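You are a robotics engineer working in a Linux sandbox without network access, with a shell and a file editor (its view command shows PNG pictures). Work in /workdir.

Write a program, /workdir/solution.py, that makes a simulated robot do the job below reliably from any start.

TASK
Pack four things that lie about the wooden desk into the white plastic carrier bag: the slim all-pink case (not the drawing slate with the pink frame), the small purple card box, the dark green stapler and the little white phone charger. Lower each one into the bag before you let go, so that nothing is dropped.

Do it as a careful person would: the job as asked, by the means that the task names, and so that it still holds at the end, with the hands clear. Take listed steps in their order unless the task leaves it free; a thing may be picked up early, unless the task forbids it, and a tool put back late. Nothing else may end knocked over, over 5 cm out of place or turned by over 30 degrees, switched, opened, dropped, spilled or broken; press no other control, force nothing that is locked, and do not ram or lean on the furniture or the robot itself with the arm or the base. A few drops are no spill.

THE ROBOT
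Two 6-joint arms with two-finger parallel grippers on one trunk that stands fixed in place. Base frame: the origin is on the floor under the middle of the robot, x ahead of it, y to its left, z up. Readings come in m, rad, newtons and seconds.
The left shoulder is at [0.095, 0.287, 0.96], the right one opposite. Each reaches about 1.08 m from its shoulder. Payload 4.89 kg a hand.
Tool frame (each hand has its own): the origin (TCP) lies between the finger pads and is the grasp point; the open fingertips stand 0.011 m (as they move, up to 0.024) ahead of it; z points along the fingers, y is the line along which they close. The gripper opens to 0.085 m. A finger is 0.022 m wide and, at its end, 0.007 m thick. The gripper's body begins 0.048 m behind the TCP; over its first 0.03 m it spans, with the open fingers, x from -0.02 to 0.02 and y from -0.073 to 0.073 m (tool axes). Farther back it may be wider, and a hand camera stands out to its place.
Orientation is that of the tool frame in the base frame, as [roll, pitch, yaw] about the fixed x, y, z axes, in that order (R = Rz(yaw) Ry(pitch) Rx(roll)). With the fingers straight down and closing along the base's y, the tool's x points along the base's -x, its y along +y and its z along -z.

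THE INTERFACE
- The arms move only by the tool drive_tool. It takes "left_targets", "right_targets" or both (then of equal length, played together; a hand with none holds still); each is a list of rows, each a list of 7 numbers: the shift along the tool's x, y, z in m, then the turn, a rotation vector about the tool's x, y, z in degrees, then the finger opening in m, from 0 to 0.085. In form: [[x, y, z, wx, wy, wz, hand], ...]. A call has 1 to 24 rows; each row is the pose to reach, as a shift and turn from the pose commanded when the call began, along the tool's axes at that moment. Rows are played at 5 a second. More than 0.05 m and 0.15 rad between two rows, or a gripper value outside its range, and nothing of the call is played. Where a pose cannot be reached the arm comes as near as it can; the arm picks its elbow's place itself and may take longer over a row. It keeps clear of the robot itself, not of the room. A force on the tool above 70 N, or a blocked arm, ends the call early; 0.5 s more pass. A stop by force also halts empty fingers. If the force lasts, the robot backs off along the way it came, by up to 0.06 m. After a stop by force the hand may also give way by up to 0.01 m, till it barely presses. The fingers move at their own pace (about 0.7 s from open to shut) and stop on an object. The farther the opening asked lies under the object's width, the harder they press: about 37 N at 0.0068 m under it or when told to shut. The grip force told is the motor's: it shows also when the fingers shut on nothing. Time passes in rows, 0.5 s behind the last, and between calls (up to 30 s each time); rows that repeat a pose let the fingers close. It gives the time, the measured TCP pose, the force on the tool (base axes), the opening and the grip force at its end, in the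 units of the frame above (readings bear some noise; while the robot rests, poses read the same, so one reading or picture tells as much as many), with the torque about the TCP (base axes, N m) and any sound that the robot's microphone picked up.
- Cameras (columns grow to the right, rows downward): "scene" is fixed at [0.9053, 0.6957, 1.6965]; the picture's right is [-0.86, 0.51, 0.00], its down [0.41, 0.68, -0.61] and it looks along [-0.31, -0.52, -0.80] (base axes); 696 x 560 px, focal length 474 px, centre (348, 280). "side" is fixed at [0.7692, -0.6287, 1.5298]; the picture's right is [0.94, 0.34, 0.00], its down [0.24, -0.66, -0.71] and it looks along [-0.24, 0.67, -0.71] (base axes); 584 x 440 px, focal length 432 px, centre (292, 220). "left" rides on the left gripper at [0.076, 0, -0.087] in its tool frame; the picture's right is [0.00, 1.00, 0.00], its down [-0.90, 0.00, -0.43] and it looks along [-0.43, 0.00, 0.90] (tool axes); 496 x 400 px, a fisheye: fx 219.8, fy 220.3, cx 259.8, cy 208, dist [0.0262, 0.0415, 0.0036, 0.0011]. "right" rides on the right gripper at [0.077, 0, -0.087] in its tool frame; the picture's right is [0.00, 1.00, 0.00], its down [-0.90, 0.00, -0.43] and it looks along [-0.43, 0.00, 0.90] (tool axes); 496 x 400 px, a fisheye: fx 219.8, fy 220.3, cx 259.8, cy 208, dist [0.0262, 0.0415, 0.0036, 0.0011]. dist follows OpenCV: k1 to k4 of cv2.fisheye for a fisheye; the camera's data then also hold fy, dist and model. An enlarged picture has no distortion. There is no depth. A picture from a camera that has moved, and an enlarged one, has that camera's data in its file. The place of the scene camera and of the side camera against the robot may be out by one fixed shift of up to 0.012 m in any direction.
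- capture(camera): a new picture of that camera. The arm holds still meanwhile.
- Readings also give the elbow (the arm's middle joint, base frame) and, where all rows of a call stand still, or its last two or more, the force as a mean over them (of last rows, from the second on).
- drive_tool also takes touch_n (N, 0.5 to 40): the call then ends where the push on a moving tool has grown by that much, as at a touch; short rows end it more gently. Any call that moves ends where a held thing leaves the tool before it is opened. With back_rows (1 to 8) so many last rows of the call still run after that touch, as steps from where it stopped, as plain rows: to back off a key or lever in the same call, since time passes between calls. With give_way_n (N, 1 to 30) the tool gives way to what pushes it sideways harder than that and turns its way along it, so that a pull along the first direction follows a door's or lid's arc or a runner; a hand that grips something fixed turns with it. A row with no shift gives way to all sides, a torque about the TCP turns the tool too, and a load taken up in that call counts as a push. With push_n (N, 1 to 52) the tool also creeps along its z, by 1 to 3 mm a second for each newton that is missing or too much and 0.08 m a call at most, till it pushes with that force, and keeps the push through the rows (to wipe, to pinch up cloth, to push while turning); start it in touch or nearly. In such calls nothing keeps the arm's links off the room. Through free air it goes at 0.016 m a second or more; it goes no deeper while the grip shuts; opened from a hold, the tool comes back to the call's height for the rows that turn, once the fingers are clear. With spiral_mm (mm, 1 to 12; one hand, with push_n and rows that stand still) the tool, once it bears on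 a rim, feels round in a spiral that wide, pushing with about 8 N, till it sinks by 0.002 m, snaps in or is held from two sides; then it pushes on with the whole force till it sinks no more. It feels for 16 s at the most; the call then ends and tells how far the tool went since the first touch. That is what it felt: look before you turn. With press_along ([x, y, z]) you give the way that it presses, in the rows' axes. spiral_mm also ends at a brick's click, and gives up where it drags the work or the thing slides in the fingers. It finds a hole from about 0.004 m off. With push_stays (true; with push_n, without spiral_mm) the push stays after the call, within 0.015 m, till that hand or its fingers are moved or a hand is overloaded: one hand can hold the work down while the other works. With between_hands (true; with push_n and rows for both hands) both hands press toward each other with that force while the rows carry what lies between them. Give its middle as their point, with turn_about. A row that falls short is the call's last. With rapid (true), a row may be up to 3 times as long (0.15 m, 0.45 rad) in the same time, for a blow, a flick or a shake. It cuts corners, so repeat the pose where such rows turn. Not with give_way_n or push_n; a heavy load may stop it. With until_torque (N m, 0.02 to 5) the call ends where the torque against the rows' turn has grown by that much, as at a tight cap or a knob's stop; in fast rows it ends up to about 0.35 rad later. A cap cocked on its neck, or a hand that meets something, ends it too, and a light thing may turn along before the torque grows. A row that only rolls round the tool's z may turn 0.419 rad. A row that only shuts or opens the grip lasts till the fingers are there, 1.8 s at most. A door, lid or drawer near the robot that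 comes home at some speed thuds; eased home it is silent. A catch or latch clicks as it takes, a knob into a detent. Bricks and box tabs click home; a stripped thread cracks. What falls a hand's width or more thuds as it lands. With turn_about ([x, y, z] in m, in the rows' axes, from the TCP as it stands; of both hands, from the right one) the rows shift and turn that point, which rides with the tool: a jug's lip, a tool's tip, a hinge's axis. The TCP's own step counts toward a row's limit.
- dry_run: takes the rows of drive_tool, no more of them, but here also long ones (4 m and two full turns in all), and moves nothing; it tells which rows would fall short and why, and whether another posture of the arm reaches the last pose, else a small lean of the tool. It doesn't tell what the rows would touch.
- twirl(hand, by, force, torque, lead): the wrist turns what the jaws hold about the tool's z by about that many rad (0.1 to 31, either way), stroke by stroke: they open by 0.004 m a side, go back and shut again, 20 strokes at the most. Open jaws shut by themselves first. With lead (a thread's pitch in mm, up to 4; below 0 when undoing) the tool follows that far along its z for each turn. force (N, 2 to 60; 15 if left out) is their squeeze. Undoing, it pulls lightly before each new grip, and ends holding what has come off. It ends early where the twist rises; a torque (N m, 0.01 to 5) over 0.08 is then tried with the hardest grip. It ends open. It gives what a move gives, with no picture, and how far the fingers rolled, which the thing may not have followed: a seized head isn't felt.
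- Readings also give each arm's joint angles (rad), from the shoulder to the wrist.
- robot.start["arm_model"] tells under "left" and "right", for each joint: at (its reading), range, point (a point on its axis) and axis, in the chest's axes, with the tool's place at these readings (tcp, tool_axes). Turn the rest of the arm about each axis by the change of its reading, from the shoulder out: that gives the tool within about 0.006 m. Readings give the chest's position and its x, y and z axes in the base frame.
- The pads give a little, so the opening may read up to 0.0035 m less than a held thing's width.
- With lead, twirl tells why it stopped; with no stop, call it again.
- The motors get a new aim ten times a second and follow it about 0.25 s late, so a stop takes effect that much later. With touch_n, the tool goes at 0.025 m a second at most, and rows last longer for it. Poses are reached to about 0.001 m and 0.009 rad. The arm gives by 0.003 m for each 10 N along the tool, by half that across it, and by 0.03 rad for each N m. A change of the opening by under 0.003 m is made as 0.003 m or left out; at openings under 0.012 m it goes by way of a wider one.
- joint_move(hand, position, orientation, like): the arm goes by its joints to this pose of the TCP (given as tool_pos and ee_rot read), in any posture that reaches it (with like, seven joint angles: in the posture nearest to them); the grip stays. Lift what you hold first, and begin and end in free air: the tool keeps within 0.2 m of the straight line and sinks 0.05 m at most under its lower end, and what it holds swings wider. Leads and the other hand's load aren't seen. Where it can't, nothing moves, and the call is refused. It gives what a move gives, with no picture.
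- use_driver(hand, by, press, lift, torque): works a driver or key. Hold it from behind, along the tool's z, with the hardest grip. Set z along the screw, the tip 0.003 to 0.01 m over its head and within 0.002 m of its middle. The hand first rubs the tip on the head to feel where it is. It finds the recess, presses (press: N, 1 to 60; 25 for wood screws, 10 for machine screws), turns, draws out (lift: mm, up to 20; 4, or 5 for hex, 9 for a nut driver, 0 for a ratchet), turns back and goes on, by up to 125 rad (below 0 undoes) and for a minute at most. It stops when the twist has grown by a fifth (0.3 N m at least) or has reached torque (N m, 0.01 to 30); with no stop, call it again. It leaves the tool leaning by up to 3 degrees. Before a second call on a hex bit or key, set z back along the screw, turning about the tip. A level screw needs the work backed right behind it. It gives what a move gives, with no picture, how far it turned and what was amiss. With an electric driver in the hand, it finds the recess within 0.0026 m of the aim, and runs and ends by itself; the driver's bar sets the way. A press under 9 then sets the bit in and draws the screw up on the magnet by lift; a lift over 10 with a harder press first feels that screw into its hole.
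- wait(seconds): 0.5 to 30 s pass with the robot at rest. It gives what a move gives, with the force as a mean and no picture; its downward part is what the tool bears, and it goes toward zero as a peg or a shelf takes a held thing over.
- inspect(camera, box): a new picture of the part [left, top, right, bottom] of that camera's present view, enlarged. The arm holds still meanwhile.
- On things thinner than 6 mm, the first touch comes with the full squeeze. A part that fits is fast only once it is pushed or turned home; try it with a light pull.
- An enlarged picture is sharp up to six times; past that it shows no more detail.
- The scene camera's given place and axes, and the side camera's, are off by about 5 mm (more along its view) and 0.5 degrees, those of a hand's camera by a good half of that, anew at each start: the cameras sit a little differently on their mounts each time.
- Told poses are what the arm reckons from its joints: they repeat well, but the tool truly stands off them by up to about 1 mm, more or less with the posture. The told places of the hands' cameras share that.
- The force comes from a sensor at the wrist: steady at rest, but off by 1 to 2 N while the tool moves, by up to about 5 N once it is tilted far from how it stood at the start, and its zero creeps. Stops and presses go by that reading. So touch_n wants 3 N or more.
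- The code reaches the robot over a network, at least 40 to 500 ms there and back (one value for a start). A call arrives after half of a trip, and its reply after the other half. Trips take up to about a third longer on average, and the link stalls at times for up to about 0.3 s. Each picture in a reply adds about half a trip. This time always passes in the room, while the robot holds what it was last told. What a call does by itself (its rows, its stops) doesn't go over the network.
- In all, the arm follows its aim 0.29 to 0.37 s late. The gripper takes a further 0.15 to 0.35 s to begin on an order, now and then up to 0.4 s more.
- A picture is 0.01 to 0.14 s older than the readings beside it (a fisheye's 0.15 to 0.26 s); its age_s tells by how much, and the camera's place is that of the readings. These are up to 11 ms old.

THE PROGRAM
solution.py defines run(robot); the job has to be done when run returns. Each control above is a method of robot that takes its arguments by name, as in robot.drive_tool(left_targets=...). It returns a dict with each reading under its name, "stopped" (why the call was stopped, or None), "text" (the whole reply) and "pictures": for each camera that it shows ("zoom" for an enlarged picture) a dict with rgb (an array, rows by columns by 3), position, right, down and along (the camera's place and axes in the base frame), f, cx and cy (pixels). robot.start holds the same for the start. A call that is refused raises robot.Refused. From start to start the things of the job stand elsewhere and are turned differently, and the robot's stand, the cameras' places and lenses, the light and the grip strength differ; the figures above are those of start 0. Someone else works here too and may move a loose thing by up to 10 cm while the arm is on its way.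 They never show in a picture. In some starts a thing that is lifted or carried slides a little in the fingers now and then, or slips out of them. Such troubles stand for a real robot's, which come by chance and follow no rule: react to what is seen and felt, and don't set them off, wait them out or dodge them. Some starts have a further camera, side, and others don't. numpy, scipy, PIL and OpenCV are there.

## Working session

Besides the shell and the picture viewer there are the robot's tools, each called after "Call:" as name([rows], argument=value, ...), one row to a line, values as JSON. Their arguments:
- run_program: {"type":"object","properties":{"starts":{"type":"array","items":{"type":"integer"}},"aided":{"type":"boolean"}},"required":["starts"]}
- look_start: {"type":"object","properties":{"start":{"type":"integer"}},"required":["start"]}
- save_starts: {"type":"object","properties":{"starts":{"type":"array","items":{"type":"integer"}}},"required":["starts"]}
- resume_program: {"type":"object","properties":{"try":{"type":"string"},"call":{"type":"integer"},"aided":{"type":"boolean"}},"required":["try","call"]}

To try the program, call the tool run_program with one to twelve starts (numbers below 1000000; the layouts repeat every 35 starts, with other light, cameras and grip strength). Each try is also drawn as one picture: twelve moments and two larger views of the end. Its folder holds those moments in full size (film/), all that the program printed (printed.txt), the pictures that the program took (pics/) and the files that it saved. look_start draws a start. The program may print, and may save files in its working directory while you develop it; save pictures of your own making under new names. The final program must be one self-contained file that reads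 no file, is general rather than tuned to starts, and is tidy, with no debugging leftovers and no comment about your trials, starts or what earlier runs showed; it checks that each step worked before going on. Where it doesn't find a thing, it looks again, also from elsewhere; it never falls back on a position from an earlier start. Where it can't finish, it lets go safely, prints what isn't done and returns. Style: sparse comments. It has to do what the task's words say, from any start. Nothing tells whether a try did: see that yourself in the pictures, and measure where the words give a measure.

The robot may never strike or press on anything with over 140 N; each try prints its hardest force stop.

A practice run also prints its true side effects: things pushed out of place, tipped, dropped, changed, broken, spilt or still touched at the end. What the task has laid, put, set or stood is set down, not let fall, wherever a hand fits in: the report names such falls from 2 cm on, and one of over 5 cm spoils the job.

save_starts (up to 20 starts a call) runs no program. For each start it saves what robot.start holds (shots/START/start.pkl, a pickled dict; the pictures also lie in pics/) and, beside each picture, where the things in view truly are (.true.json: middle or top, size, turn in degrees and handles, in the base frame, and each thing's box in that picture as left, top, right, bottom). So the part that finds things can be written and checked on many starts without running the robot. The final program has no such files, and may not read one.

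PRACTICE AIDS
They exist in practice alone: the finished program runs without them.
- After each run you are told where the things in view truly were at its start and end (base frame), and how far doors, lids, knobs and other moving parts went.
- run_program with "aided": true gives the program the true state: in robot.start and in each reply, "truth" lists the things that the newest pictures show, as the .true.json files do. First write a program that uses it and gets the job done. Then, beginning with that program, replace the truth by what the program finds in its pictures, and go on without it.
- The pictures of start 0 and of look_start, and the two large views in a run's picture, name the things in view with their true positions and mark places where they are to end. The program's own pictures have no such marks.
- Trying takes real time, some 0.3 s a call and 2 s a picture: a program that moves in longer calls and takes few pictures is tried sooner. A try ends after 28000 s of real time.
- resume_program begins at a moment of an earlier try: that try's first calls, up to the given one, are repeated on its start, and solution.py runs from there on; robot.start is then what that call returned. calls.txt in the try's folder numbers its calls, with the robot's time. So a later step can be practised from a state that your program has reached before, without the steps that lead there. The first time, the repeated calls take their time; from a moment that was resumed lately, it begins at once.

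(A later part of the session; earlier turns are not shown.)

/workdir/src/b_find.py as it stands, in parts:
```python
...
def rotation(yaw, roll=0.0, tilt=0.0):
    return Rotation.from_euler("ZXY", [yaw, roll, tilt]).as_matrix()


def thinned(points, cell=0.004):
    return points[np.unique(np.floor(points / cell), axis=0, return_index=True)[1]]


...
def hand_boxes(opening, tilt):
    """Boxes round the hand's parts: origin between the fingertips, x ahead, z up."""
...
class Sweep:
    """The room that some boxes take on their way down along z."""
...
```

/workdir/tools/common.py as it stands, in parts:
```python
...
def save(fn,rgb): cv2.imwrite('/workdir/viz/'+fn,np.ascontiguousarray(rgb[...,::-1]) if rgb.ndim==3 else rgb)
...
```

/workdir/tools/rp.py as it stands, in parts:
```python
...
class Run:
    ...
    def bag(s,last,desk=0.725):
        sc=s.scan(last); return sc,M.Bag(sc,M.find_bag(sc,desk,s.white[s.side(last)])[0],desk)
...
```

View /workdir/viz/a.png

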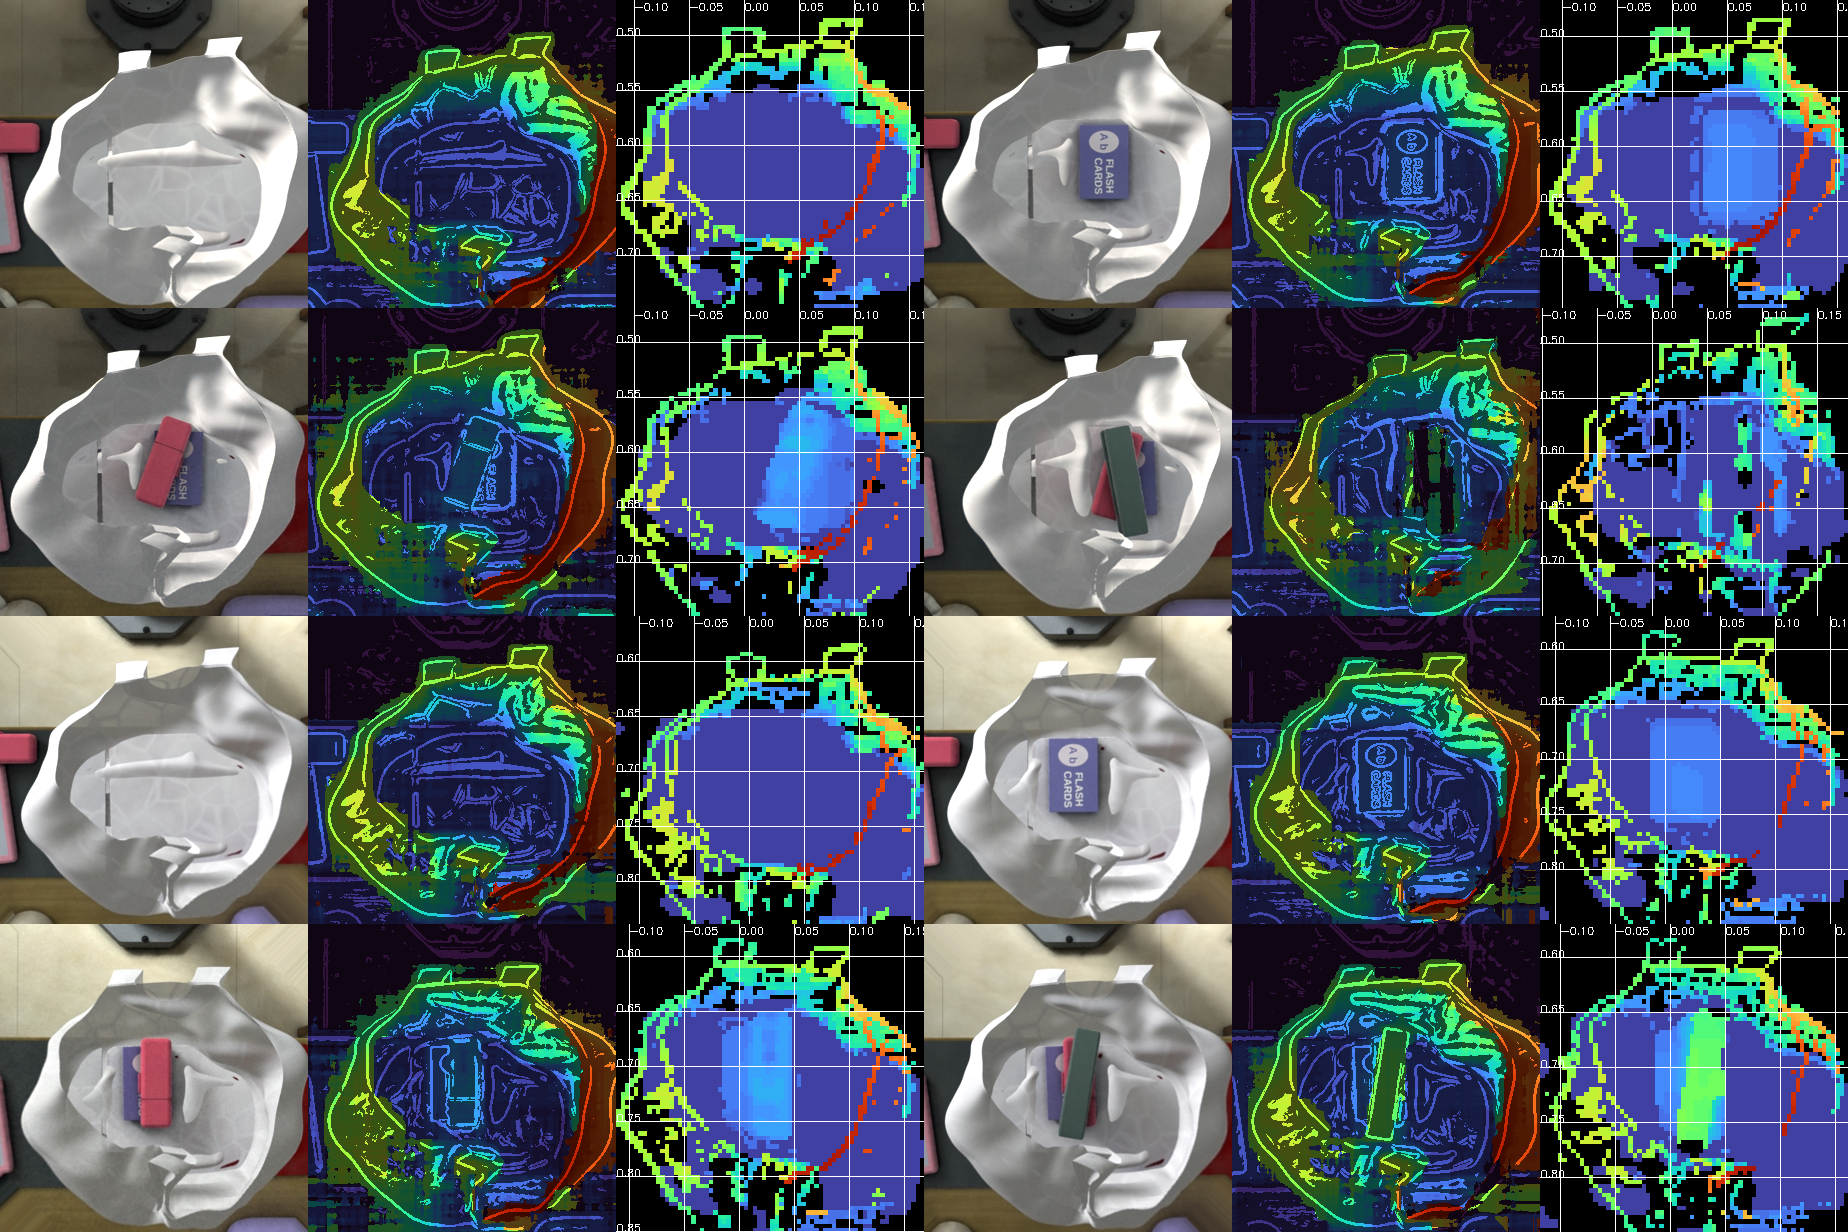

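```bash
cd /workdir/tools; cat > t4.py <<'E'
from rp import *
import itertools
r=Run('008_start0'); sc,bag=r.bag(r.bags[0]); W=bag.walls; W=W[np.linalg.norm(W[:,:2]-bag.mouth,axis=1)<.15]
r2=Run('008_start33'); _,b2=r2.bag(r2.bags[0]); W2=b2.walls-[.1,0,0]; W2=W2[np.linalg.norm(W2[:,:2]-bag.mouth,axis=1)<.15]
W=M.thinned(np.vstack([W,W2])); np.save('walls.npy',W); print(bag.mouth,len(W))
def table(name,L,w,tips,tilt,z,yaws,ys):
    ends=np.array([L/2,w/2,0]); tips=np.array(tips)
    sh=M.Sweep(M.hand_boxes(w+.008,tilt)); so=M.Sweep([(-ends-tips,ends-tips)])
    print(name,'z',z,'tips',tips,'tilt',tilt)
    for y in ys:
        best=[]
        for yaw in yaws:
            for roll in np.arange(-4,5)*.1:
                F=M.rotation(yaw,roll); xs=np.arange(.58,.66,.004); O=np.c_[xs,np.full(len(xs),y),np.full(len(xs),z+abs(np.sin(roll))*w/2)]+F@tips
                P=W[W[:,2]>z+.02]; q=(P[None]-O[:,None])@F
                idx=np.ravel_multi_index(tuple(np.moveaxis(((q-sh.LOW)/sh.CELL).astype(int).clip(0,sh.SHAPE-1),-1,0)),sh.SHAPE)
                dh=np.sort(sh.gap[idx],1)[:,2]; do=np.sort(so.gap[idx],1)[:,2]; d=np.minimum(dh,do)-.008*abs(roll)-.002*abs(yaw); k=d.argmax()
                best.append((d[k],dh[k],do[k],xs[k],yaw,roll))
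        b=max(best); print(f'   y {y:.3f} hand {b[1]*1000:.0f} obj {b[2]*1000:.0f} x {b[3]:.3f} yaw {b[4]:.2f} roll {b[5]:.1f}')
Y=np.arange(-3,4)*.15; ys=np.arange(-.04,.085,.01)
table('card',.09,.06,[0,0,.003],0,.729,Y,ys)
table('case',.105,.039,[-.025,0,.003],0,.729,Y,ys)
table('case',.105,.039,[.025,0,.003],0,.729,Y,ys)
table('stapler',.118,.03,[0,0,.02],0,.729,Y,ys)
table('stapler',.118,.03,[0,0,.02],0,.749,Y,ys)
table('charger',.056,.034,[0,0,.003],0,.729,Y,ys)
table('charger',.056,.034,[0,0,.003],0,.749,Y,ys)
E
python3 t4.py
```

```text
[0.60770032 0.02356927] 3465
card z 0.729 tips [0.    0.    0.003] tilt 0
   y -0.040 hand 0 obj 0 x 0.580 yaw 0.00 roll 0.0
   y -0.030 hand 0 obj 0 x 0.580 yaw 0.00 roll 0.0
   y -0.020 hand 7 obj 6 x 0.608 yaw 0.00 roll -0.3
   y -0.010 hand 9 obj 9 x 0.608 yaw 0.00 roll -0.2
   y 0.000 hand 10 obj 11 x 0.608 yaw 0.00 roll -0.1
   y 0.010 hand 11 obj 11 x 0.604 yaw 0.15 roll -0.1
   y 0.020 hand 12 obj 13 x 0.620 yaw -0.30 roll 0.0
   y 0.030 hand 11 obj 16 x 0.608 yaw 0.00 roll 0.1
   y 0.040 hand 12 obj 14 x 0.624 yaw -0.15 roll 0.1
   y 0.050 hand 12 obj 13 x 0.624 yaw -0.15 roll 0.2
   y 0.060 hand 12 obj 13 x 0.628 yaw -0.15 roll 0.3
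   y 0.070 hand 12 obj 11 x 0.628 yaw -0.30 roll 0.3
   y 0.080 hand 12 obj 11 x 0.632 yaw -0.30 roll 0.4
case z 0.729 tips [-0.025  0.     0.003] tilt 0
   y -0.040 hand 0 obj 0 x 0.580 yaw 0.00 roll 0.0
   y -0.030 hand 5 obj 6 x 0.612 yaw 0.00 roll -0.4
   y -0.020 hand 8 obj 9 x 0.616 yaw 0.30 roll -0.4
   y -0.010 hand 9 obj 9 x 0.620 yaw 0.15 roll -0.3
   y 0.000 hand 11 obj 11 x 0.620 yaw 0.15 roll -0.2
   y 0.010 hand 11 obj 13 x 0.612 yaw 0.15 roll -0.1
   y 0.020 hand 11 obj 15 x 0.612 yaw 0.15 roll 0.0
   y 0.030 hand 13 obj 14 x 0.616 yaw 0.45 roll 0.0
   y 0.040 hand 12 obj 14 x 0.612 yaw 0.45 roll 0.1
   y 0.050 hand 11 obj 11 x 0.612 yaw 0.45 roll 0.2
   y 0.060 hand 7 obj 9 x 0.624 yaw 0.00 roll 0.4
   y 0.070 hand 5 obj 4 x 0.628 yaw 0.00 roll 0.2
   y 0.080 hand 0 obj 0 x 0.580 yaw 0.00 roll 0.0
case z 0.729 tips [0.025 0.    0.003] tilt 0
   y -0.040 hand 0 obj 0 x 0.580 yaw 0.00 roll 0.0
   y -0.030 hand 0 obj 0 x 0.580 yaw 0.00 roll 0.0
   y -0.020 hand 0 obj 0 x 0.580 yaw 0.00 roll 0.0
   y -0.010 hand 5 obj 6 x 0.612 yaw 0.45 roll -0.3
   y 0.000 hand 5 obj 6 x 0.596 yaw -0.15 roll -0.1
   y 0.010 hand 5 obj 9 x 0.600 yaw -0.30 roll -0.1
   y 0.020 hand 10 obj 9 x 0.604 yaw -0.30 roll 0.0
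   y 0.030 hand 9 obj 11 x 0.608 yaw -0.30 roll 0.1
   y 0.040 hand 8 obj 9 x 0.608 yaw -0.45 roll 0.1
   y 0.050 hand 9 obj 9 x 0.612 yaw -0.30 roll 0.2
   y 0.060 hand 10 obj 6 x 0.628 yaw -0.45 roll 0.3
   y 0.070 hand 6 obj 6 x 0.628 yaw -0.45 roll 0.3
   y 0.080 hand 0 obj 0 x 0.580 yaw 0.00 roll 0.0
stapler z 0.729 tips [0.   0.   0.02] tilt 0
   y -0.040 hand 0 obj 0 x 0.580 yaw 0.00 roll 0.0
   y -0.030 hand 0 obj 0 x 0.580 yaw 0.00 roll 0.0
   y -0.020 hand 8 obj 8 x 0.624 yaw 0.45 roll -0.4
   y -0.010 hand 9 obj 10 x 0.604 yaw -0.30 roll -0.2
   y 0.000 hand 9 obj 10 x 0.604 yaw -0.30 roll -0.1
   y 0.010 hand 10 obj 12 x 0.612 yaw 0.00 roll -0.1
   y 0.020 hand 16 obj 12 x 0.612 yaw 0.45 roll -0.1
   y 0.030 hand 12 obj 13 x 0.612 yaw 0.45 roll 0.0
   y 0.040 hand 12 obj 11 x 0.612 yaw 0.15 roll 0.1
   y 0.050 hand 10 obj 10 x 0.612 yaw 0.30 roll 0.1
   y 0.060 hand 11 obj 7 x 0.616 yaw 0.15 roll 0.2
   y 0.070 hand 11 obj 6 x 0.616 yaw 0.15 roll 0.3
   y 0.080 hand 9 obj 4 x 0.620 yaw 0.15 roll 0.4
stapler z 0.749 tips [0.   0.   0.02] tilt 0
   y -0.040 hand 5 obj 5 x 0.612 yaw 0.15 roll -0.4
   y -0.030 hand 5 obj 7 x 0.616 yaw 0.30 roll -0.4
   y -0.020 hand 13 obj 11 x 0.616 yaw 0.45 roll -0.4
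   y -0.010 hand 13 obj 12 x 0.616 yaw 0.45 roll -0.3
   y 0.000 hand 16 obj 14 x 0.612 yaw 0.30 roll -0.2
   y 0.010 hand 19 obj 17 x 0.612 yaw 0.45 roll -0.2
   y 0.020 hand 18 obj 17 x 0.608 yaw 0.00 roll 0.0
   y 0.030 hand 19 obj 17 x 0.608 yaw 0.30 roll 0.0
   y 0.040 hand 18 obj 17 x 0.608 yaw 0.15 roll 0.1
   y 0.050 hand 22 obj 15 x 0.612 yaw -0.15 roll 0.2
   y 0.060 hand 13 obj 12 x 0.608 yaw 0.30 roll 0.2
   y 0.070 hand 12 obj 11 x 0.612 yaw 0.15 roll 0.4
   y 0.080 hand 14 obj 6 x 0.624 yaw 0.00 roll 0.4
charger z 0.729 tips [0.    0.    0.003] tilt 0
   y -0.040 hand 0 obj 0 x 0.580 yaw 0.00 roll 0.0
   y -0.030 hand 7 obj 8 x 0.592 yaw 0.15 roll -0.4
   y -0.020 hand 10 obj 18 x 0.604 yaw 0.45 roll -0.4
   y -0.010 hand 13 obj 21 x 0.600 yaw 0.45 roll -0.3
   y 0.000 hand 13 obj 23 x 0.600 yaw 0.30 roll -0.2
   y 0.010 hand 15 obj 22 x 0.596 yaw 0.30 roll -0.1
   y 0.020 hand 14 obj 22 x 0.596 yaw 0.30 roll 0.0
   y 0.030 hand 14 obj 23 x 0.596 yaw 0.15 roll 0.1
   y 0.040 hand 15 obj 23 x 0.632 yaw -0.45 roll 0.2
   y 0.050 hand 15 obj 21 x 0.636 yaw -0.45 roll 0.3
   y 0.060 hand 14 obj 18 x 0.640 yaw -0.45 roll 0.4
   y 0.070 hand 14 obj 28 x 0.632 yaw -0.30 roll 0.3
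   y 0.080 hand 14 obj 28 x 0.636 yaw -0.30 roll 0.4
charger z 0.749 tips [0.    0.    0.003] tilt 0
   y -0.040 hand 0 obj 0 x 0.580 yaw 0.00 roll 0.0
   y -0.030 hand 6 obj 8 x 0.584 yaw 0.00 roll -0.4
   y -0.020 hand 14 obj 27 x 0.604 yaw 0.45 roll -0.4
   y -0.010 hand 16 obj 18 x 0.588 yaw 0.15 roll -0.3
   y 0.000 hand 18 obj 23 x 0.592 yaw 0.15 roll -0.2
   y 0.010 hand 18 obj 22 x 0.588 yaw 0.00 roll -0.1
   y 0.020 hand 20 obj 30 x 0.592 yaw 0.00 roll 0.0
   y 0.030 hand 21 obj 42 x 0.608 yaw -0.45 roll 0.1
   y 0.040 hand 21 obj 32 x 0.600 yaw -0.30 roll 0.1
   y 0.050 hand 22 obj 30 x 0.612 yaw -0.15 roll 0.2
   y 0.060 hand 23 obj 25 x 0.616 yaw -0.15 roll 0.3
   y 0.070 hand 21 obj 21 x 0.620 yaw -0.15 roll 0.4
   y 0.080 hand 17 obj 18 x 0.620 yaw -0.15 roll 0.4
```

```bash
cd /workdir; ls; ls src tools runs; wc -l src/*.py; cat src/mk.sh; cat src/a_see.py
```

```text
pics
runs
shots
solution.py
src
start0
tools
viz
runs:
003_start0
004_start0
005_start0
006_start1
006_start6
007_start0
008_start0
008_start33

src:
a_see.py
b_find.py
c_act.py
dev.py
main.py
mk.sh

tools:
bagcloud.npy
clr.py
col.py
common.py
explore_base.py
lg.py
list.py
m.py
mp.py
rp.py
st2.py
st3.py
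sweep.py
t1.py
t2.py
t3.py
t4.py
walls.npy
  181 src/a_see.py
  309 src/b_find.py
  292 src/c_act.py
   63 src/dev.py
  782 src/main.py
 1627 total
cd /workdir/src; cat a_see.py b_find.py c_act.py > main.py; cat main.py dev.py > ../solution.py
"""Packs the card box, the pink case, the stapler and the charger into the carrier bag.

Heights come from stereo between shifted pictures of a hand camera. The bag is limp,
so each thing goes in along a straight line on which nothing touches its walls.
"""
import itertools
from dataclasses import dataclass

import cv2
import numpy as np
from scipy import ndimage
from scipy.spatial import ConvexHull, cKDTree
from scipy.spatial.transform import Rotation


@dataclass(frozen=True)
class Kind:
    name: str
    size: tuple
    tone: tuple  # log of red/green, blue/green and brightness, against the bag's white
    spread: tuple
    rounding: float = 0.005  # how far under its top the outline is seen
    prongs: float = 0.0


KINDS = (
    Kind("card box", (0.090, 0.060, 0.020), (-0.01, 0.30, -0.25), (0.09, 0.14, 0.65), rounding=0.0),
    Kind("pink case", (0.105, 0.039, 0.020), (0.87, 0.21, -0.45), (0.22, 0.14, 0.75)),
    Kind("stapler", (0.114, 0.030, 0.040), (-0.22, -0.06, -0.65), (0.08, 0.08, 0.55)),
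    Kind("charger", (0.040, 0.034, 0.022), (-0.01, -0.03, 0.10), (0.07, 0.09, 0.55), prongs=0.016),
)

FLIP = np.diag([-1.0, 1.0, -1.0])
NOMINAL_DESK = 0.75
BASELINE = 0.035
TRUSTED = 0.45
EYE_HEIGHT = 0.39
OPEN = 0.085
STATIONS = (("right", 0.68, -0.12), ("left", 0.75, 0.42), ("left", 0.66, 0.20),
            ("right", 0.74, -0.30), ("left", 0.70, 0.62))


class Trouble(Exception):
    pass


# ---------------------------------------------------------------- pictures

def blur(image, sigma):
    return cv2.GaussianBlur(image, (0, 0), sigma)


def disc(radius):
    size = 2 * max(1, round(radius)) + 1
    return cv2.getStructuringElement(cv2.MORPH_ELLIPSE, (size, size))


def morph(mask, operation, radius):
    return cv2.morphologyEx(mask.astype(np.uint8), operation, disc(radius)) > 0


def project(picture, points):
    offset = np.asarray(points, float) - picture["position"]
    x, y, z = (offset @ np.asarray(picture[axis]) for axis in ("right", "down", "along"))
    if picture.get("model") == "fisheye":
        radius = np.hypot(x, y) + 1e-12
        angle = np.arctan2(radius, z)
        scale = angle * np.polyval([*picture["dist"][::-1], 1], angle ** 2) / radius
    else:
        scale = 1 / np.maximum(z, 1e-6)
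    return np.stack([picture["f"] * x * scale + picture["cx"],
                     picture.get("fy", picture["f"]) * y * scale + picture["cy"]], -1)


def sample(picture, points):
    """The colours that the picture shows at a grid of points, and which of them it shows."""
    pixels = (project(picture, points) - 0.5).astype(np.float32)
    rgb = np.asarray(picture["rgb"], np.float32)
    shown = ((pixels >= 0) & (pixels <= np.array(rgb.shape[1::-1]) - 1)).all(-1)
    return cv2.remap(rgb, pixels, None, cv2.INTER_LINEAR, borderMode=cv2.BORDER_REPLICATE), shown


def plane(centre, shape, step, level):
    x, y = ((np.arange(n) - (n - 1) / 2) * step + c for n, c in zip(shape, centre))
    return np.stack(np.broadcast_arrays(x[:, None], y[None, :], level), -1)


def lay_flat(picture, centre, shape, step, level):
    rgb, shown = sample(picture, plane(centre, 2 * np.array(shape), step / 2, level))
    rays = plane(centre, shape, step, level) - picture["position"]
    above_fingers = rays @ picture["down"] < 0.06 * (rays @ picture["along"])
    return cv2.resize(rgb, shape[::-1], interpolation=cv2.INTER_AREA), shown[::2, ::2] & above_fingers


def tones(rgb, white):
    logs = np.log((blur(rgb, 0.8) + 1) / white)
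    return np.dstack([logs[..., 0] - logs[..., 1], logs[..., 2] - logs[..., 1], logs.mean(-1)])


def unlikeness(kind, tone):
    return np.linalg.norm((tone - kind.tone) / kind.spread, axis=-1)


# ---------------------------------------------------------------- stereo

def texture(rgb, shown):
    grey = np.sqrt(rgb.mean(2) + 4)
    detail = blur(grey, 0.6) - blur(grey, 2.5)
    noise = 3 * np.percentile(np.abs(detail[shown]), 40) + 1e-4
    return (shown * detail / np.sqrt(blur(detail ** 2, 1.5) + noise ** 2)).astype(np.float32)


def smooth_costs(costs, grey, slope=0.25, jump=6.0):
    """Semi-global matching along rows and columns."""
    total = np.zeros_like(costs)
    for axis, way in itertools.product((0, 1), (1, -1)):
        cost, out, shade = (np.swapaxes(a, 0, axis)[::way] for a in (costs, total, grey))
        path = np.zeros_like(cost[0])
        for i in range(len(cost)):
            path -= path.min(1, keepdims=True)
            edge = np.abs(shade[i] - shade[max(i - 1, 0)])
            best = np.minimum(path, np.maximum(jump / (1 + 6 * edge), 2 * slope)[:, None])
            best[:, 1:] = np.minimum(best[:, 1:], path[:, :-1] + slope)
            best[:, :-1] = np.minimum(best[:, :-1], path[:, 1:] + slope)
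            path = cost[i] + best
            out[i] += path
    return total


class Scan:
    """Colour and height of everything below the last of several shifted pictures."""

    def __init__(self, pictures, level, half, step):
        self.eye, self.axes = pictures[-1]["position"], pictures[-1]["axes"]
        self.level, self.step = level, step
        shape = tuple(round(2 * h / step) for h in half)
        sheets = [lay_flat(p, self.eye, shape, step, level) for p in pictures]
        self.rgb, self.shown = sheets[-1]
        self.ground = plane(self.eye, shape, step, level)
        heights = self.trial_heights()
        costs = self.match([texture(*s) for s in sheets], [p["position"] for p in pictures], heights)
        grey = blur(np.sqrt(self.rgb.mean(2) + 4), 0.7)
        best = smooth_costs(costs, grey).argmin(2)
        self.trust = 1 - np.take_along_axis(costs, best[..., None], 2)[..., 0]
        patches = cv2.filterSpeckles(best.astype(np.int16), -1, 60, 2)[0]
        self.trust[(patches < 0) | ~self.shown] = -1
        self.z = heights[best]
        self.points = self.raised(self.ground, self.z)
        # An edge lends its height to the plain surface beside it; such pixels are not solid.
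        slope = np.hypot(*np.gradient(grey))
        on_edge = slope > 0.4 * cv2.dilate(slope, disc(7))
        self.solid = (self.trust > TRUSTED) & on_edge

    def trial_heights(self):
        top = self.eye[2]
        pixel = self.step / (BASELINE * (top - self.level))
        floor, low, high = 1 / top, 1 / (top - self.level + 0.05), 1 / (top - self.level - 0.21)
        return top - 1 / np.r_[np.arange(floor, low, pixel), np.arange(low, high, pixel / 3)]

    def match(self, textures, eyes, heights):
        own = textures[-1]
        energy = blur(own * own, 1.5) + 0.12
        costs = np.empty((len(heights), *own.shape), np.float32)
        corner = self.ground[0, 0]
        for cost, z in zip(costs, heights):
            scores = []
            for other, eye in zip(textures[:-1], np.array(eyes[:-1])):
                stretch = (eye[2] - self.level) / (eye[2] - z)
                scale = stretch * (self.eye[2] - z) / (self.eye[2] - self.level)
                shift = (eye + (self.raised(corner, z) - eye) * stretch - corner) / self.step
                moved = cv2.warpAffine(other, np.array([[scale, 0, shift[1]], [0, scale, shift[0]]]),
                                       own.shape[::-1], flags=cv2.INTER_LINEAR | cv2.WARP_INVERSE_MAP)
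                scores.append(2 * blur(own * moved, 1.5) / (energy + blur(moved * moved, 1.5)))
            cost[:] = 1 - (np.sum(scores, 0) - 0.75 * np.min(scores, 0)) / (len(scores) - 0.75)
        return np.ascontiguousarray(costs.transpose(1, 2, 0))

    def raised(self, ground, z):
        part = (self.eye[2] - np.asarray(z)) / (self.eye[2] - self.level)
        return self.eye + (ground - self.eye) * part[..., None]
```

```bash
cd /workdir; cat src/b_find.py
```

```text
def sheet_shift(reference, other, reach=12):
    """By how many pixels the second texture is shifted against the first, or None."""
    scores = cv2.matchTemplate(other, reference[reach:-reach, reach:-reach], cv2.TM_CCORR)
    i, j = np.unravel_index(scores.argmax(), scores.shape)
    if min(i, j) == 0 or max(i, j) == 2 * reach or scores[i, j] < 0.2 * np.sum(reference ** 2):
        return None
    parts = [(a - c) / (2 * (a - 2 * b + c)) for a, b, c in (scores[i - 1:i + 2, j], scores[i, j - 1:j + 2])]
    return np.array([i, j]) - reach + parts


# ---------------------------------------------------------------- finding things

def rotation(yaw, roll=0.0, tilt=0.0):
    return Rotation.from_euler("ZXY", [yaw, roll, tilt]).as_matrix()


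def thinned(points, cell=0.004):
    return points[np.unique(np.floor(points / cell), axis=0, return_index=True)[1]]


@dataclass
class Thing:
    kind: Kind
    foot: np.ndarray  # middle of its underside
    yaw: float
    size: np.ndarray  # as it lies: length, width, height
    misfit: float

    def local(self, points):
        return (points - self.foot) @ rotation(self.yaw)


def blobs(mask, least):
    count, labels, stats, _ = cv2.connectedComponentsWithStats(mask.astype(np.uint8), connectivity=4)
    return [labels == i for i in range(1, count) if stats[i, cv2.CC_STAT_AREA] >= least]


def is_pale(tone, tolerance=0.1):
    return np.hypot(tone[..., 0], tone[..., 1]) < tolerance


def find_desk(scan):
    """The height of the wooden top and its brightness, or None."""
    tone = tones(scan.rgb, 1.0)
    wood = (tone[..., 1] < -0.25) & (scan.trust > TRUSTED) & (np.abs(scan.z - NOMINAL_DESK) < 0.1)
    return (np.median(scan.z[wood]), np.median(tone[wood, 2])) if wood.sum() > 300 else None


def find_bag(scan, desk, white=None):
    """The pixels and the colour of a large pale shape that rises from the desk, or None."""
    usable = scan.shown & (scan.z > desk - 0.02)
    if white is None:
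        wood, tone = find_desk(scan), tones(scan.rgb, np.array([0.97, 1.0, 1.1]))
        usable &= is_pale(tone, 0.2) & (tone[..., 2] > (wood[1] - 0.3 if wood else np.inf))
    else:
        tone = tones(scan.rgb, white)
        usable &= is_pale(tone, 0.12) & (tone[..., 2] > -1.3)
    best, least = None, 0.6
    for blob in blobs(morph(usable, cv2.MORPH_OPEN, 0.004 / scan.step), 0.015 / scan.step ** 2):
        points = scan.points[blob & (scan.trust > TRUSTED)]
        if len(points) > 300:
            low, high = np.percentile(points, [2, 98], axis=0)
            misfit = np.abs(np.log((high - low)[:2] / 0.25)).max() + 5 * abs(low[2] - desk)
            if misfit < least and high[2] > desk + 0.04:
                best, least = blob, misfit
    if best is None:
        return None
    colours = scan.rgb[best]
    return best, np.median(colours[colours.max(1) <= max(245, np.percentile(colours.max(1), 20))], 0)


def measure(kind, scan, blob, desk):
    """The thing that the blob would be, with how badly its size fits."""
    inner = blob & (scan.trust > 0)
    away = cv2.distanceTransform((~blob).astype(np.uint8), cv2.DIST_L2, 3) * scan.step
    around = (away > 0.008) & (away < 0.025) & scan.shown
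    cut_off = (blob & ~ndimage.binary_erosion(scan.shown, iterations=2)).any()
    if cut_off or inner.sum() < 0.3 * blob.sum() or not around.any():
        return None
    edge = np.mean(np.percentile(scan.z[inner], [30, 40, 50, 60, 70]))
    pixel = scan.step * (scan.eye[2] - edge) / (scan.eye[2] - scan.level)
    outline = scan.raised(scan.ground[blob], edge)[:, :2]
    centre, (length, width), degrees = cv2.minAreaRect(outline.astype(np.float32))
    if length < width:
        length, width, degrees = width, length, degrees + 90
    fill = blob.sum() * pixel ** 2 / ((length + pixel) * (width + pixel))
    top = edge + kind.rounding
    stands_out = top - np.percentile(scan.z[around], 35)
    a, b, c = kind.size
    options = []
    for size, odds in (((a, b, c), 0), ((a, c, b), 1.3), ((b, c, a), 2.0)):
        size = np.array([max(size[:2]), min(size[:2]), size[2]])
        errors = [*((length, width) - size[:2]) / (2 * scan.step + 0.05 * size[:2]), odds,
                  max(0.9 - fill, 0) / 0.08,
                  max(0.8 * size[2] - stands_out, 0) / 0.005,
                  max(desk - (top - size[2]), 0) / 0.008,
                  max(top - size[2] - desk - 0.05, 0) / 0.015]
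        foot = np.array([*centre, max(top - size[2], desk - 0.002)])
        options.append(Thing(kind, foot, np.radians(degrees), size, np.linalg.norm(errors)))
    return min(options, key=lambda thing: thing.misfit)


def find(kind, scan, white, desk, worst):
    """The places in the scan where the thing may lie, the likeliest first."""
    unlike = unlikeness(kind, tones(scan.rgb, white))
    smallest = np.prod(sorted(kind.size)[:2]) / scan.step ** 2
    found, distinct = [], []
    for limit in (1.0, 1.4, 1.9):
        mask = ndimage.binary_fill_holes(morph((unlike < limit) & scan.shown, cv2.MORPH_CLOSE, 1))
        for blob in blobs(morph(mask, cv2.MORPH_OPEN, 0.006 / scan.step), 0.6 * smallest):
            thing = measure(kind, scan, blob, desk)
            if thing:
                thing.misfit = np.hypot(thing.misfit, np.percentile(unlike[blob], 35))
                found.append(thing)
    for thing in sorted(found, key=lambda thing: thing.misfit):
        if thing.misfit < worst and all(np.linalg.norm(thing.foot - t.foot) > 0.03 for t in distinct):
            distinct.append(thing)
    return distinct


def shift_seen(thing, picture, white):
    """How far the thing's top is seen from where it was found, in m."""
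    step, (length, width, height) = 0.001, thing.size
    grid = plane((0, 0), (round(length / step) + 60, round(width / step) + 60), step, height - thing.kind.rounding)
    rgb, _ = sample(picture, thing.foot + grid @ rotation(thing.yaw).T)
    mask = ndimage.binary_fill_holes(unlikeness(thing.kind, tones(rgb, white)) < 1.7)
    top = np.ones((round(length / step) - 4, round(width / step) - 4), np.float32)
    cover = cv2.matchTemplate(mask.astype(np.float32), top, cv2.TM_CCORR) / top.size
    if cover.max() < 0.8:
        return np.inf
    places = np.argwhere(cover > cover.max() - 0.02) - (np.array(cover.shape) - 1) / 2
    return step * np.linalg.norm(places, axis=1).min()


# ---------------------------------------------------------------- the bag

class Bag:
    """The bag's walls and contents as points, and a map of the heights to lay things on."""
    CELL, CELLS = 0.004, 100

    def __init__(self, scan, blob, desk):
        whole = ndimage.binary_fill_holes(morph(blob, cv2.MORPH_CLOSE, 0.004 / scan.step))
        contents = morph(whole & ~blob, cv2.MORPH_OPEN, 0.004 / scan.step)
        film = whole & ~morph(contents, cv2.MORPH_DILATE, 3)
        self.desk = desk
        self.walls = thinned(scan.points[film & scan.solid & (scan.z > desk + 0.018)])
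        self.contents = thinned(scan.points[contents & (scan.trust > 0) & (scan.z > desk + 0.01)])
        self.top = np.percentile(self.walls[:, 2], 99.5)
        self.mouth = self.widest_gap(self.walls[self.walls[:, 2] > np.percentile(self.walls[:, 2], 25), :2])
        beside = morph(contents, cv2.MORPH_DILATE, 9) & (scan.z < cv2.dilate(scan.z * contents, disc(9)) + 0.006)
        ground = whole & scan.shown & (beside | (scan.z < desk + 0.018))
        heights = np.where(contents, np.maximum(scan.z, desk + 0.004), desk + 0.004)
        self.floor = np.full((self.CELLS, self.CELLS), np.inf)
        np.minimum.at(self.floor, self.cells(scan.raised(scan.ground, heights)[ground]), heights[ground])
        self.floor = ndimage.median_filter(self.floor, 3)

    @staticmethod
    def widest_gap(rim):
        places = plane(rim.mean(0), (61, 61), 0.004, 0)[..., :2].reshape(-1, 2)
        sides = ConvexHull(rim).equations
        room = np.minimum(cKDTree(rim).query(places, 4)[0][:, -1], -(places @ sides[:, :2].T + sides[:, 2]).max(1))
        return places[room.argmax()]

    def cells(self, points):
        index = ((points[..., :2] - self.mouth) / self.CELL + self.CELLS / 2).astype(int)
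        return tuple(np.moveaxis(index.clip(0, self.CELLS - 1), -1, 0))

    def resting_places(self, thing, yaw):
        """Where the thing could lie, turned by yaw, and how poorly it would be borne there."""
        length, width = thing.size[:2]
        under = plane((0, 0), (round(length / self.CELL), round(width / self.CELL)), self.CELL, 0).reshape(-1, 3)
        places = plane(self.mouth, (29, 33), 0.005, 0).reshape(-1, 3)
        heights = self.floor[self.cells(places[:, None] + under @ rotation(yaw).T)]
        unknown = np.isinf(heights)
        heights[unknown] = self.desk
        places[:, 2] = np.percentile(heights, 93, axis=1)
        borne = heights > places[:, 2:] - 0.006
        tips = np.zeros(len(places))
        for axis, way in itertools.product((0, 1), (1, -1)):
            side = (way * under[:, axis] > 0.009) & (np.abs(under[:, 1 - axis]) < 0.014)
            if side.any():
                tips = np.maximum(tips, np.clip(1 - 2 * borne[:, side].mean(1), 0, 1))
        faults = 20 * tips + 25 * unknown.mean(1)
        keep = faults < faults.min() + 10
        return places[keep], faults[keep]


# ---------------------------------------------------------------- planning

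def tip_length(opening):
    return 0.011 + 0.94 * (np.sqrt(0.0571 ** 2 - (opening / 2 - 0.005) ** 2) - 0.043)


def hand_boxes(opening, tilt):
    """Boxes round the hand's parts: origin between the fingertips, x ahead, z up."""
    half = opening / 2
    finger = [(0.011, half, half + 0.007, 0, 0.006), (0.011, half, half + 0.014, 0.006, 0.02),
              (0.011, half, half + 0.014, 0.02, 0.04), (0.019, 0, half + 0.032, 0.04, 0.06),
              (0.019, 0, half / 2 + 0.051, 0.06, 0.08), (0.019, 0, max(0.069, half + 0.031), 0.08, 0.115)]
    parts = [((-x, x), (way * y0, way * y1), (z0, z1)) for x, y0, y1, z0, z1 in finger for way in (1, -1)]
    parts += [((-0.038, 0.038), (-0.027, 0.027), (0.122, 0.2)), ((-0.027, 0.027), (-0.038, 0.038), (0.122, 0.2)),
              ((0.03, 0.055), (-0.015, 0.015), (0.105, 0.145)),
              ((-0.07, -0.038), (-0.013, 0.013), (0.105, 0.14)), ((-0.1, -0.07), (-0.013, 0.013), (0.105, 0.14))]
    corners = np.array([list(itertools.product(*part)) for part in parts]) @ rotation(0, 0, tilt).T
    return list(zip(corners.min(1), corners.max(1)))


class Sweep:
    """The room that some boxes take on their way down along z."""
    LOW, CELL, SHAPE = np.array([-0.16, -0.11, -0.07]), 0.0025, np.array([124, 88, 120])

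    def __init__(self, boxes):
        x, y, z = ((low + (np.arange(n) + 0.5) * self.CELL).astype(np.float32) for low, n in zip(self.LOW, self.SHAPE))
        squares = np.ones(self.SHAPE, np.float32)
        for low, high in np.array(boxes, np.float32):
            dx, dy = (np.maximum(np.maximum(low[k] - v, v - high[k]), 0) ** 2 for k, v in enumerate((x, y)))
            np.minimum(squares, (dx[:, None] + dy)[..., None] + np.maximum(low[2] - z, 0) ** 2, out=squares)
        self.gap = np.sqrt(squares).ravel()

    def risk(self, points, origins, axes, above, margin):
        """For each end point of the way, how closely it passes the points that lie higher than `above`."""
        index = 0
        for k in range(3):
            along = ((points @ axes[:, k] - self.LOW[k]) / self.CELL).astype(np.float32)
            along = along - (origins @ axes[:, k] / self.CELL).astype(np.float32)[:, None]
            index = index * int(self.SHAPE[k]) + along.astype(np.int32).clip(0, int(self.SHAPE[k]) - 1)
        near = np.exp(-self.gap[index] / np.float32(margin))
        return (near * (points[:, 2] > np.reshape(above, (-1, 1)))).sum(1)


@dataclass
class Grasp:
    yaw: float
    tilt: float
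    opening: float
    tips: np.ndarray  # the fingertips from the thing's foot, x along the hand's yaw
    cost: float

    def pose(self, foot, yaw, roll, opening):
        angles = np.array([yaw, roll, self.tilt])
        return foot + rotation(yaw, roll) @ self.tips + tip_length(opening) * rotation(*angles)[:, 2], angles


@dataclass
class Spot:
    foot: np.ndarray
    yaw: float
    roll: float
    cost: float


def plan_grasps(hand, thing, scan, bag):
    """Ways to take the thing that keep the hand clear of its neighbours, the best first."""
    length, width, height = thing.size
    points = scan.points[scan.solid]
    local = thing.local(points)
    own = (np.abs(local[:, :2]) < (length / 2 + 0.005, width / 2 + 0.005)).all(1) & (local[:, 2] < height + 0.02)
    points = thinned(points[~own & (local[:, 2] > 0.007) & (np.hypot(local[:, 0], local[:, 1]) < 0.17)])
    deepest = max(0.003, height - 0.024)
    offsets = [s for s in np.arange(-4, 5) * 0.007 if abs(s) <= max(length / 2 - 0.022, 0)]
    grasps = []
    for tilt, (play, tight) in itertools.product(np.arange(-3, 4) * 0.1, ((0.016, 0), (0.010, 1))):
        opening = min(width + play, OPEN)
        sweep = Sweep(hand_boxes(opening, tilt))
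        sink = 0.011 * abs(np.sin(tilt))
        tips = np.array([(s, 0, deepest + sink + up) for s in offsets for up in (0, 0.004, 0.008)])
        for turn in (0, np.pi):
            yaw = (thing.yaw + turn + np.pi) % (2 * np.pi) - np.pi
            origins = thing.foot + tips @ rotation(yaw).T
            costs = (2 * sweep.risk(points, origins, rotation(yaw), 0, 0.002)
                     + 3 * sweep.risk(bag.walls, origins, rotation(yaw), 0, 0.0035)
                     + 50 * np.abs(tips[:, 0]) + 800 * (tips[:, 2] - deepest - sink)
                     + 4 * abs(tilt) + tight + 0.2 * abs(yaw))
            for tip, cost in zip(tips, costs):
                grasp = Grasp(yaw, tilt, opening, tip, cost)
                position, angles = grasp.pose(thing.foot, yaw, 0, opening)
                if hand.reaches(position + (0, 0, 0.09), angles):
                    grasps.append(grasp)
    return sorted(grasps, key=lambda grasp: grasp.cost)


def plan_spot(hand, thing, grasp, bag):
    """The best place in the bag and the slant of the way to it, or None."""
    length, width, height = thing.size
    ends = np.array([length / 2 + thing.kind.prongs, width / 2, 0])
    sweep = Sweep(hand_boxes(min(width + 0.008, OPEN), grasp.tilt) + [(-ends - grasp.tips, ends - grasp.tips)])
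    walls = bag.walls[np.linalg.norm(bag.walls[:, :2] - bag.mouth, axis=1) < 0.15]
    best = None
    for yaw in np.arange(-3, 4) * 0.17:
        places, faults = bag.resting_places(thing, yaw)
        aside = np.abs(places[:, 1] - bag.mouth[1])
        faults = faults + 80 * (places[:, 2] - bag.desk) + 3 * abs(yaw)
        if not len(bag.contents):
            faults -= 80 * np.minimum(aside, 0.03)  # the first thing leaves room beside it
        for roll in np.arange(-3, 4) * 0.1:
            axes = rotation(yaw, roll)
            feet = places + (0, 0, abs(np.sin(roll)) * width / 2)
            origins, above = feet + axes @ grasp.tips, places[:, 2] + 0.007
            costs = (faults + 4 * abs(roll) + 3 * sweep.risk(walls, origins, axes, above, 0.0032)
                     + sweep.risk(bag.contents, origins, axes, above, 0.0015))
            for i in np.argsort(costs)[:20]:
                if best and costs[i] >= best.cost:
                    break
                position, angles = grasp.pose(feet[i], yaw, roll, width)
                if hand.reaches(position + 0.2 * axes[:, 2], angles):
                    best = Spot(feet[i], yaw, roll, costs[i])
    return best
```

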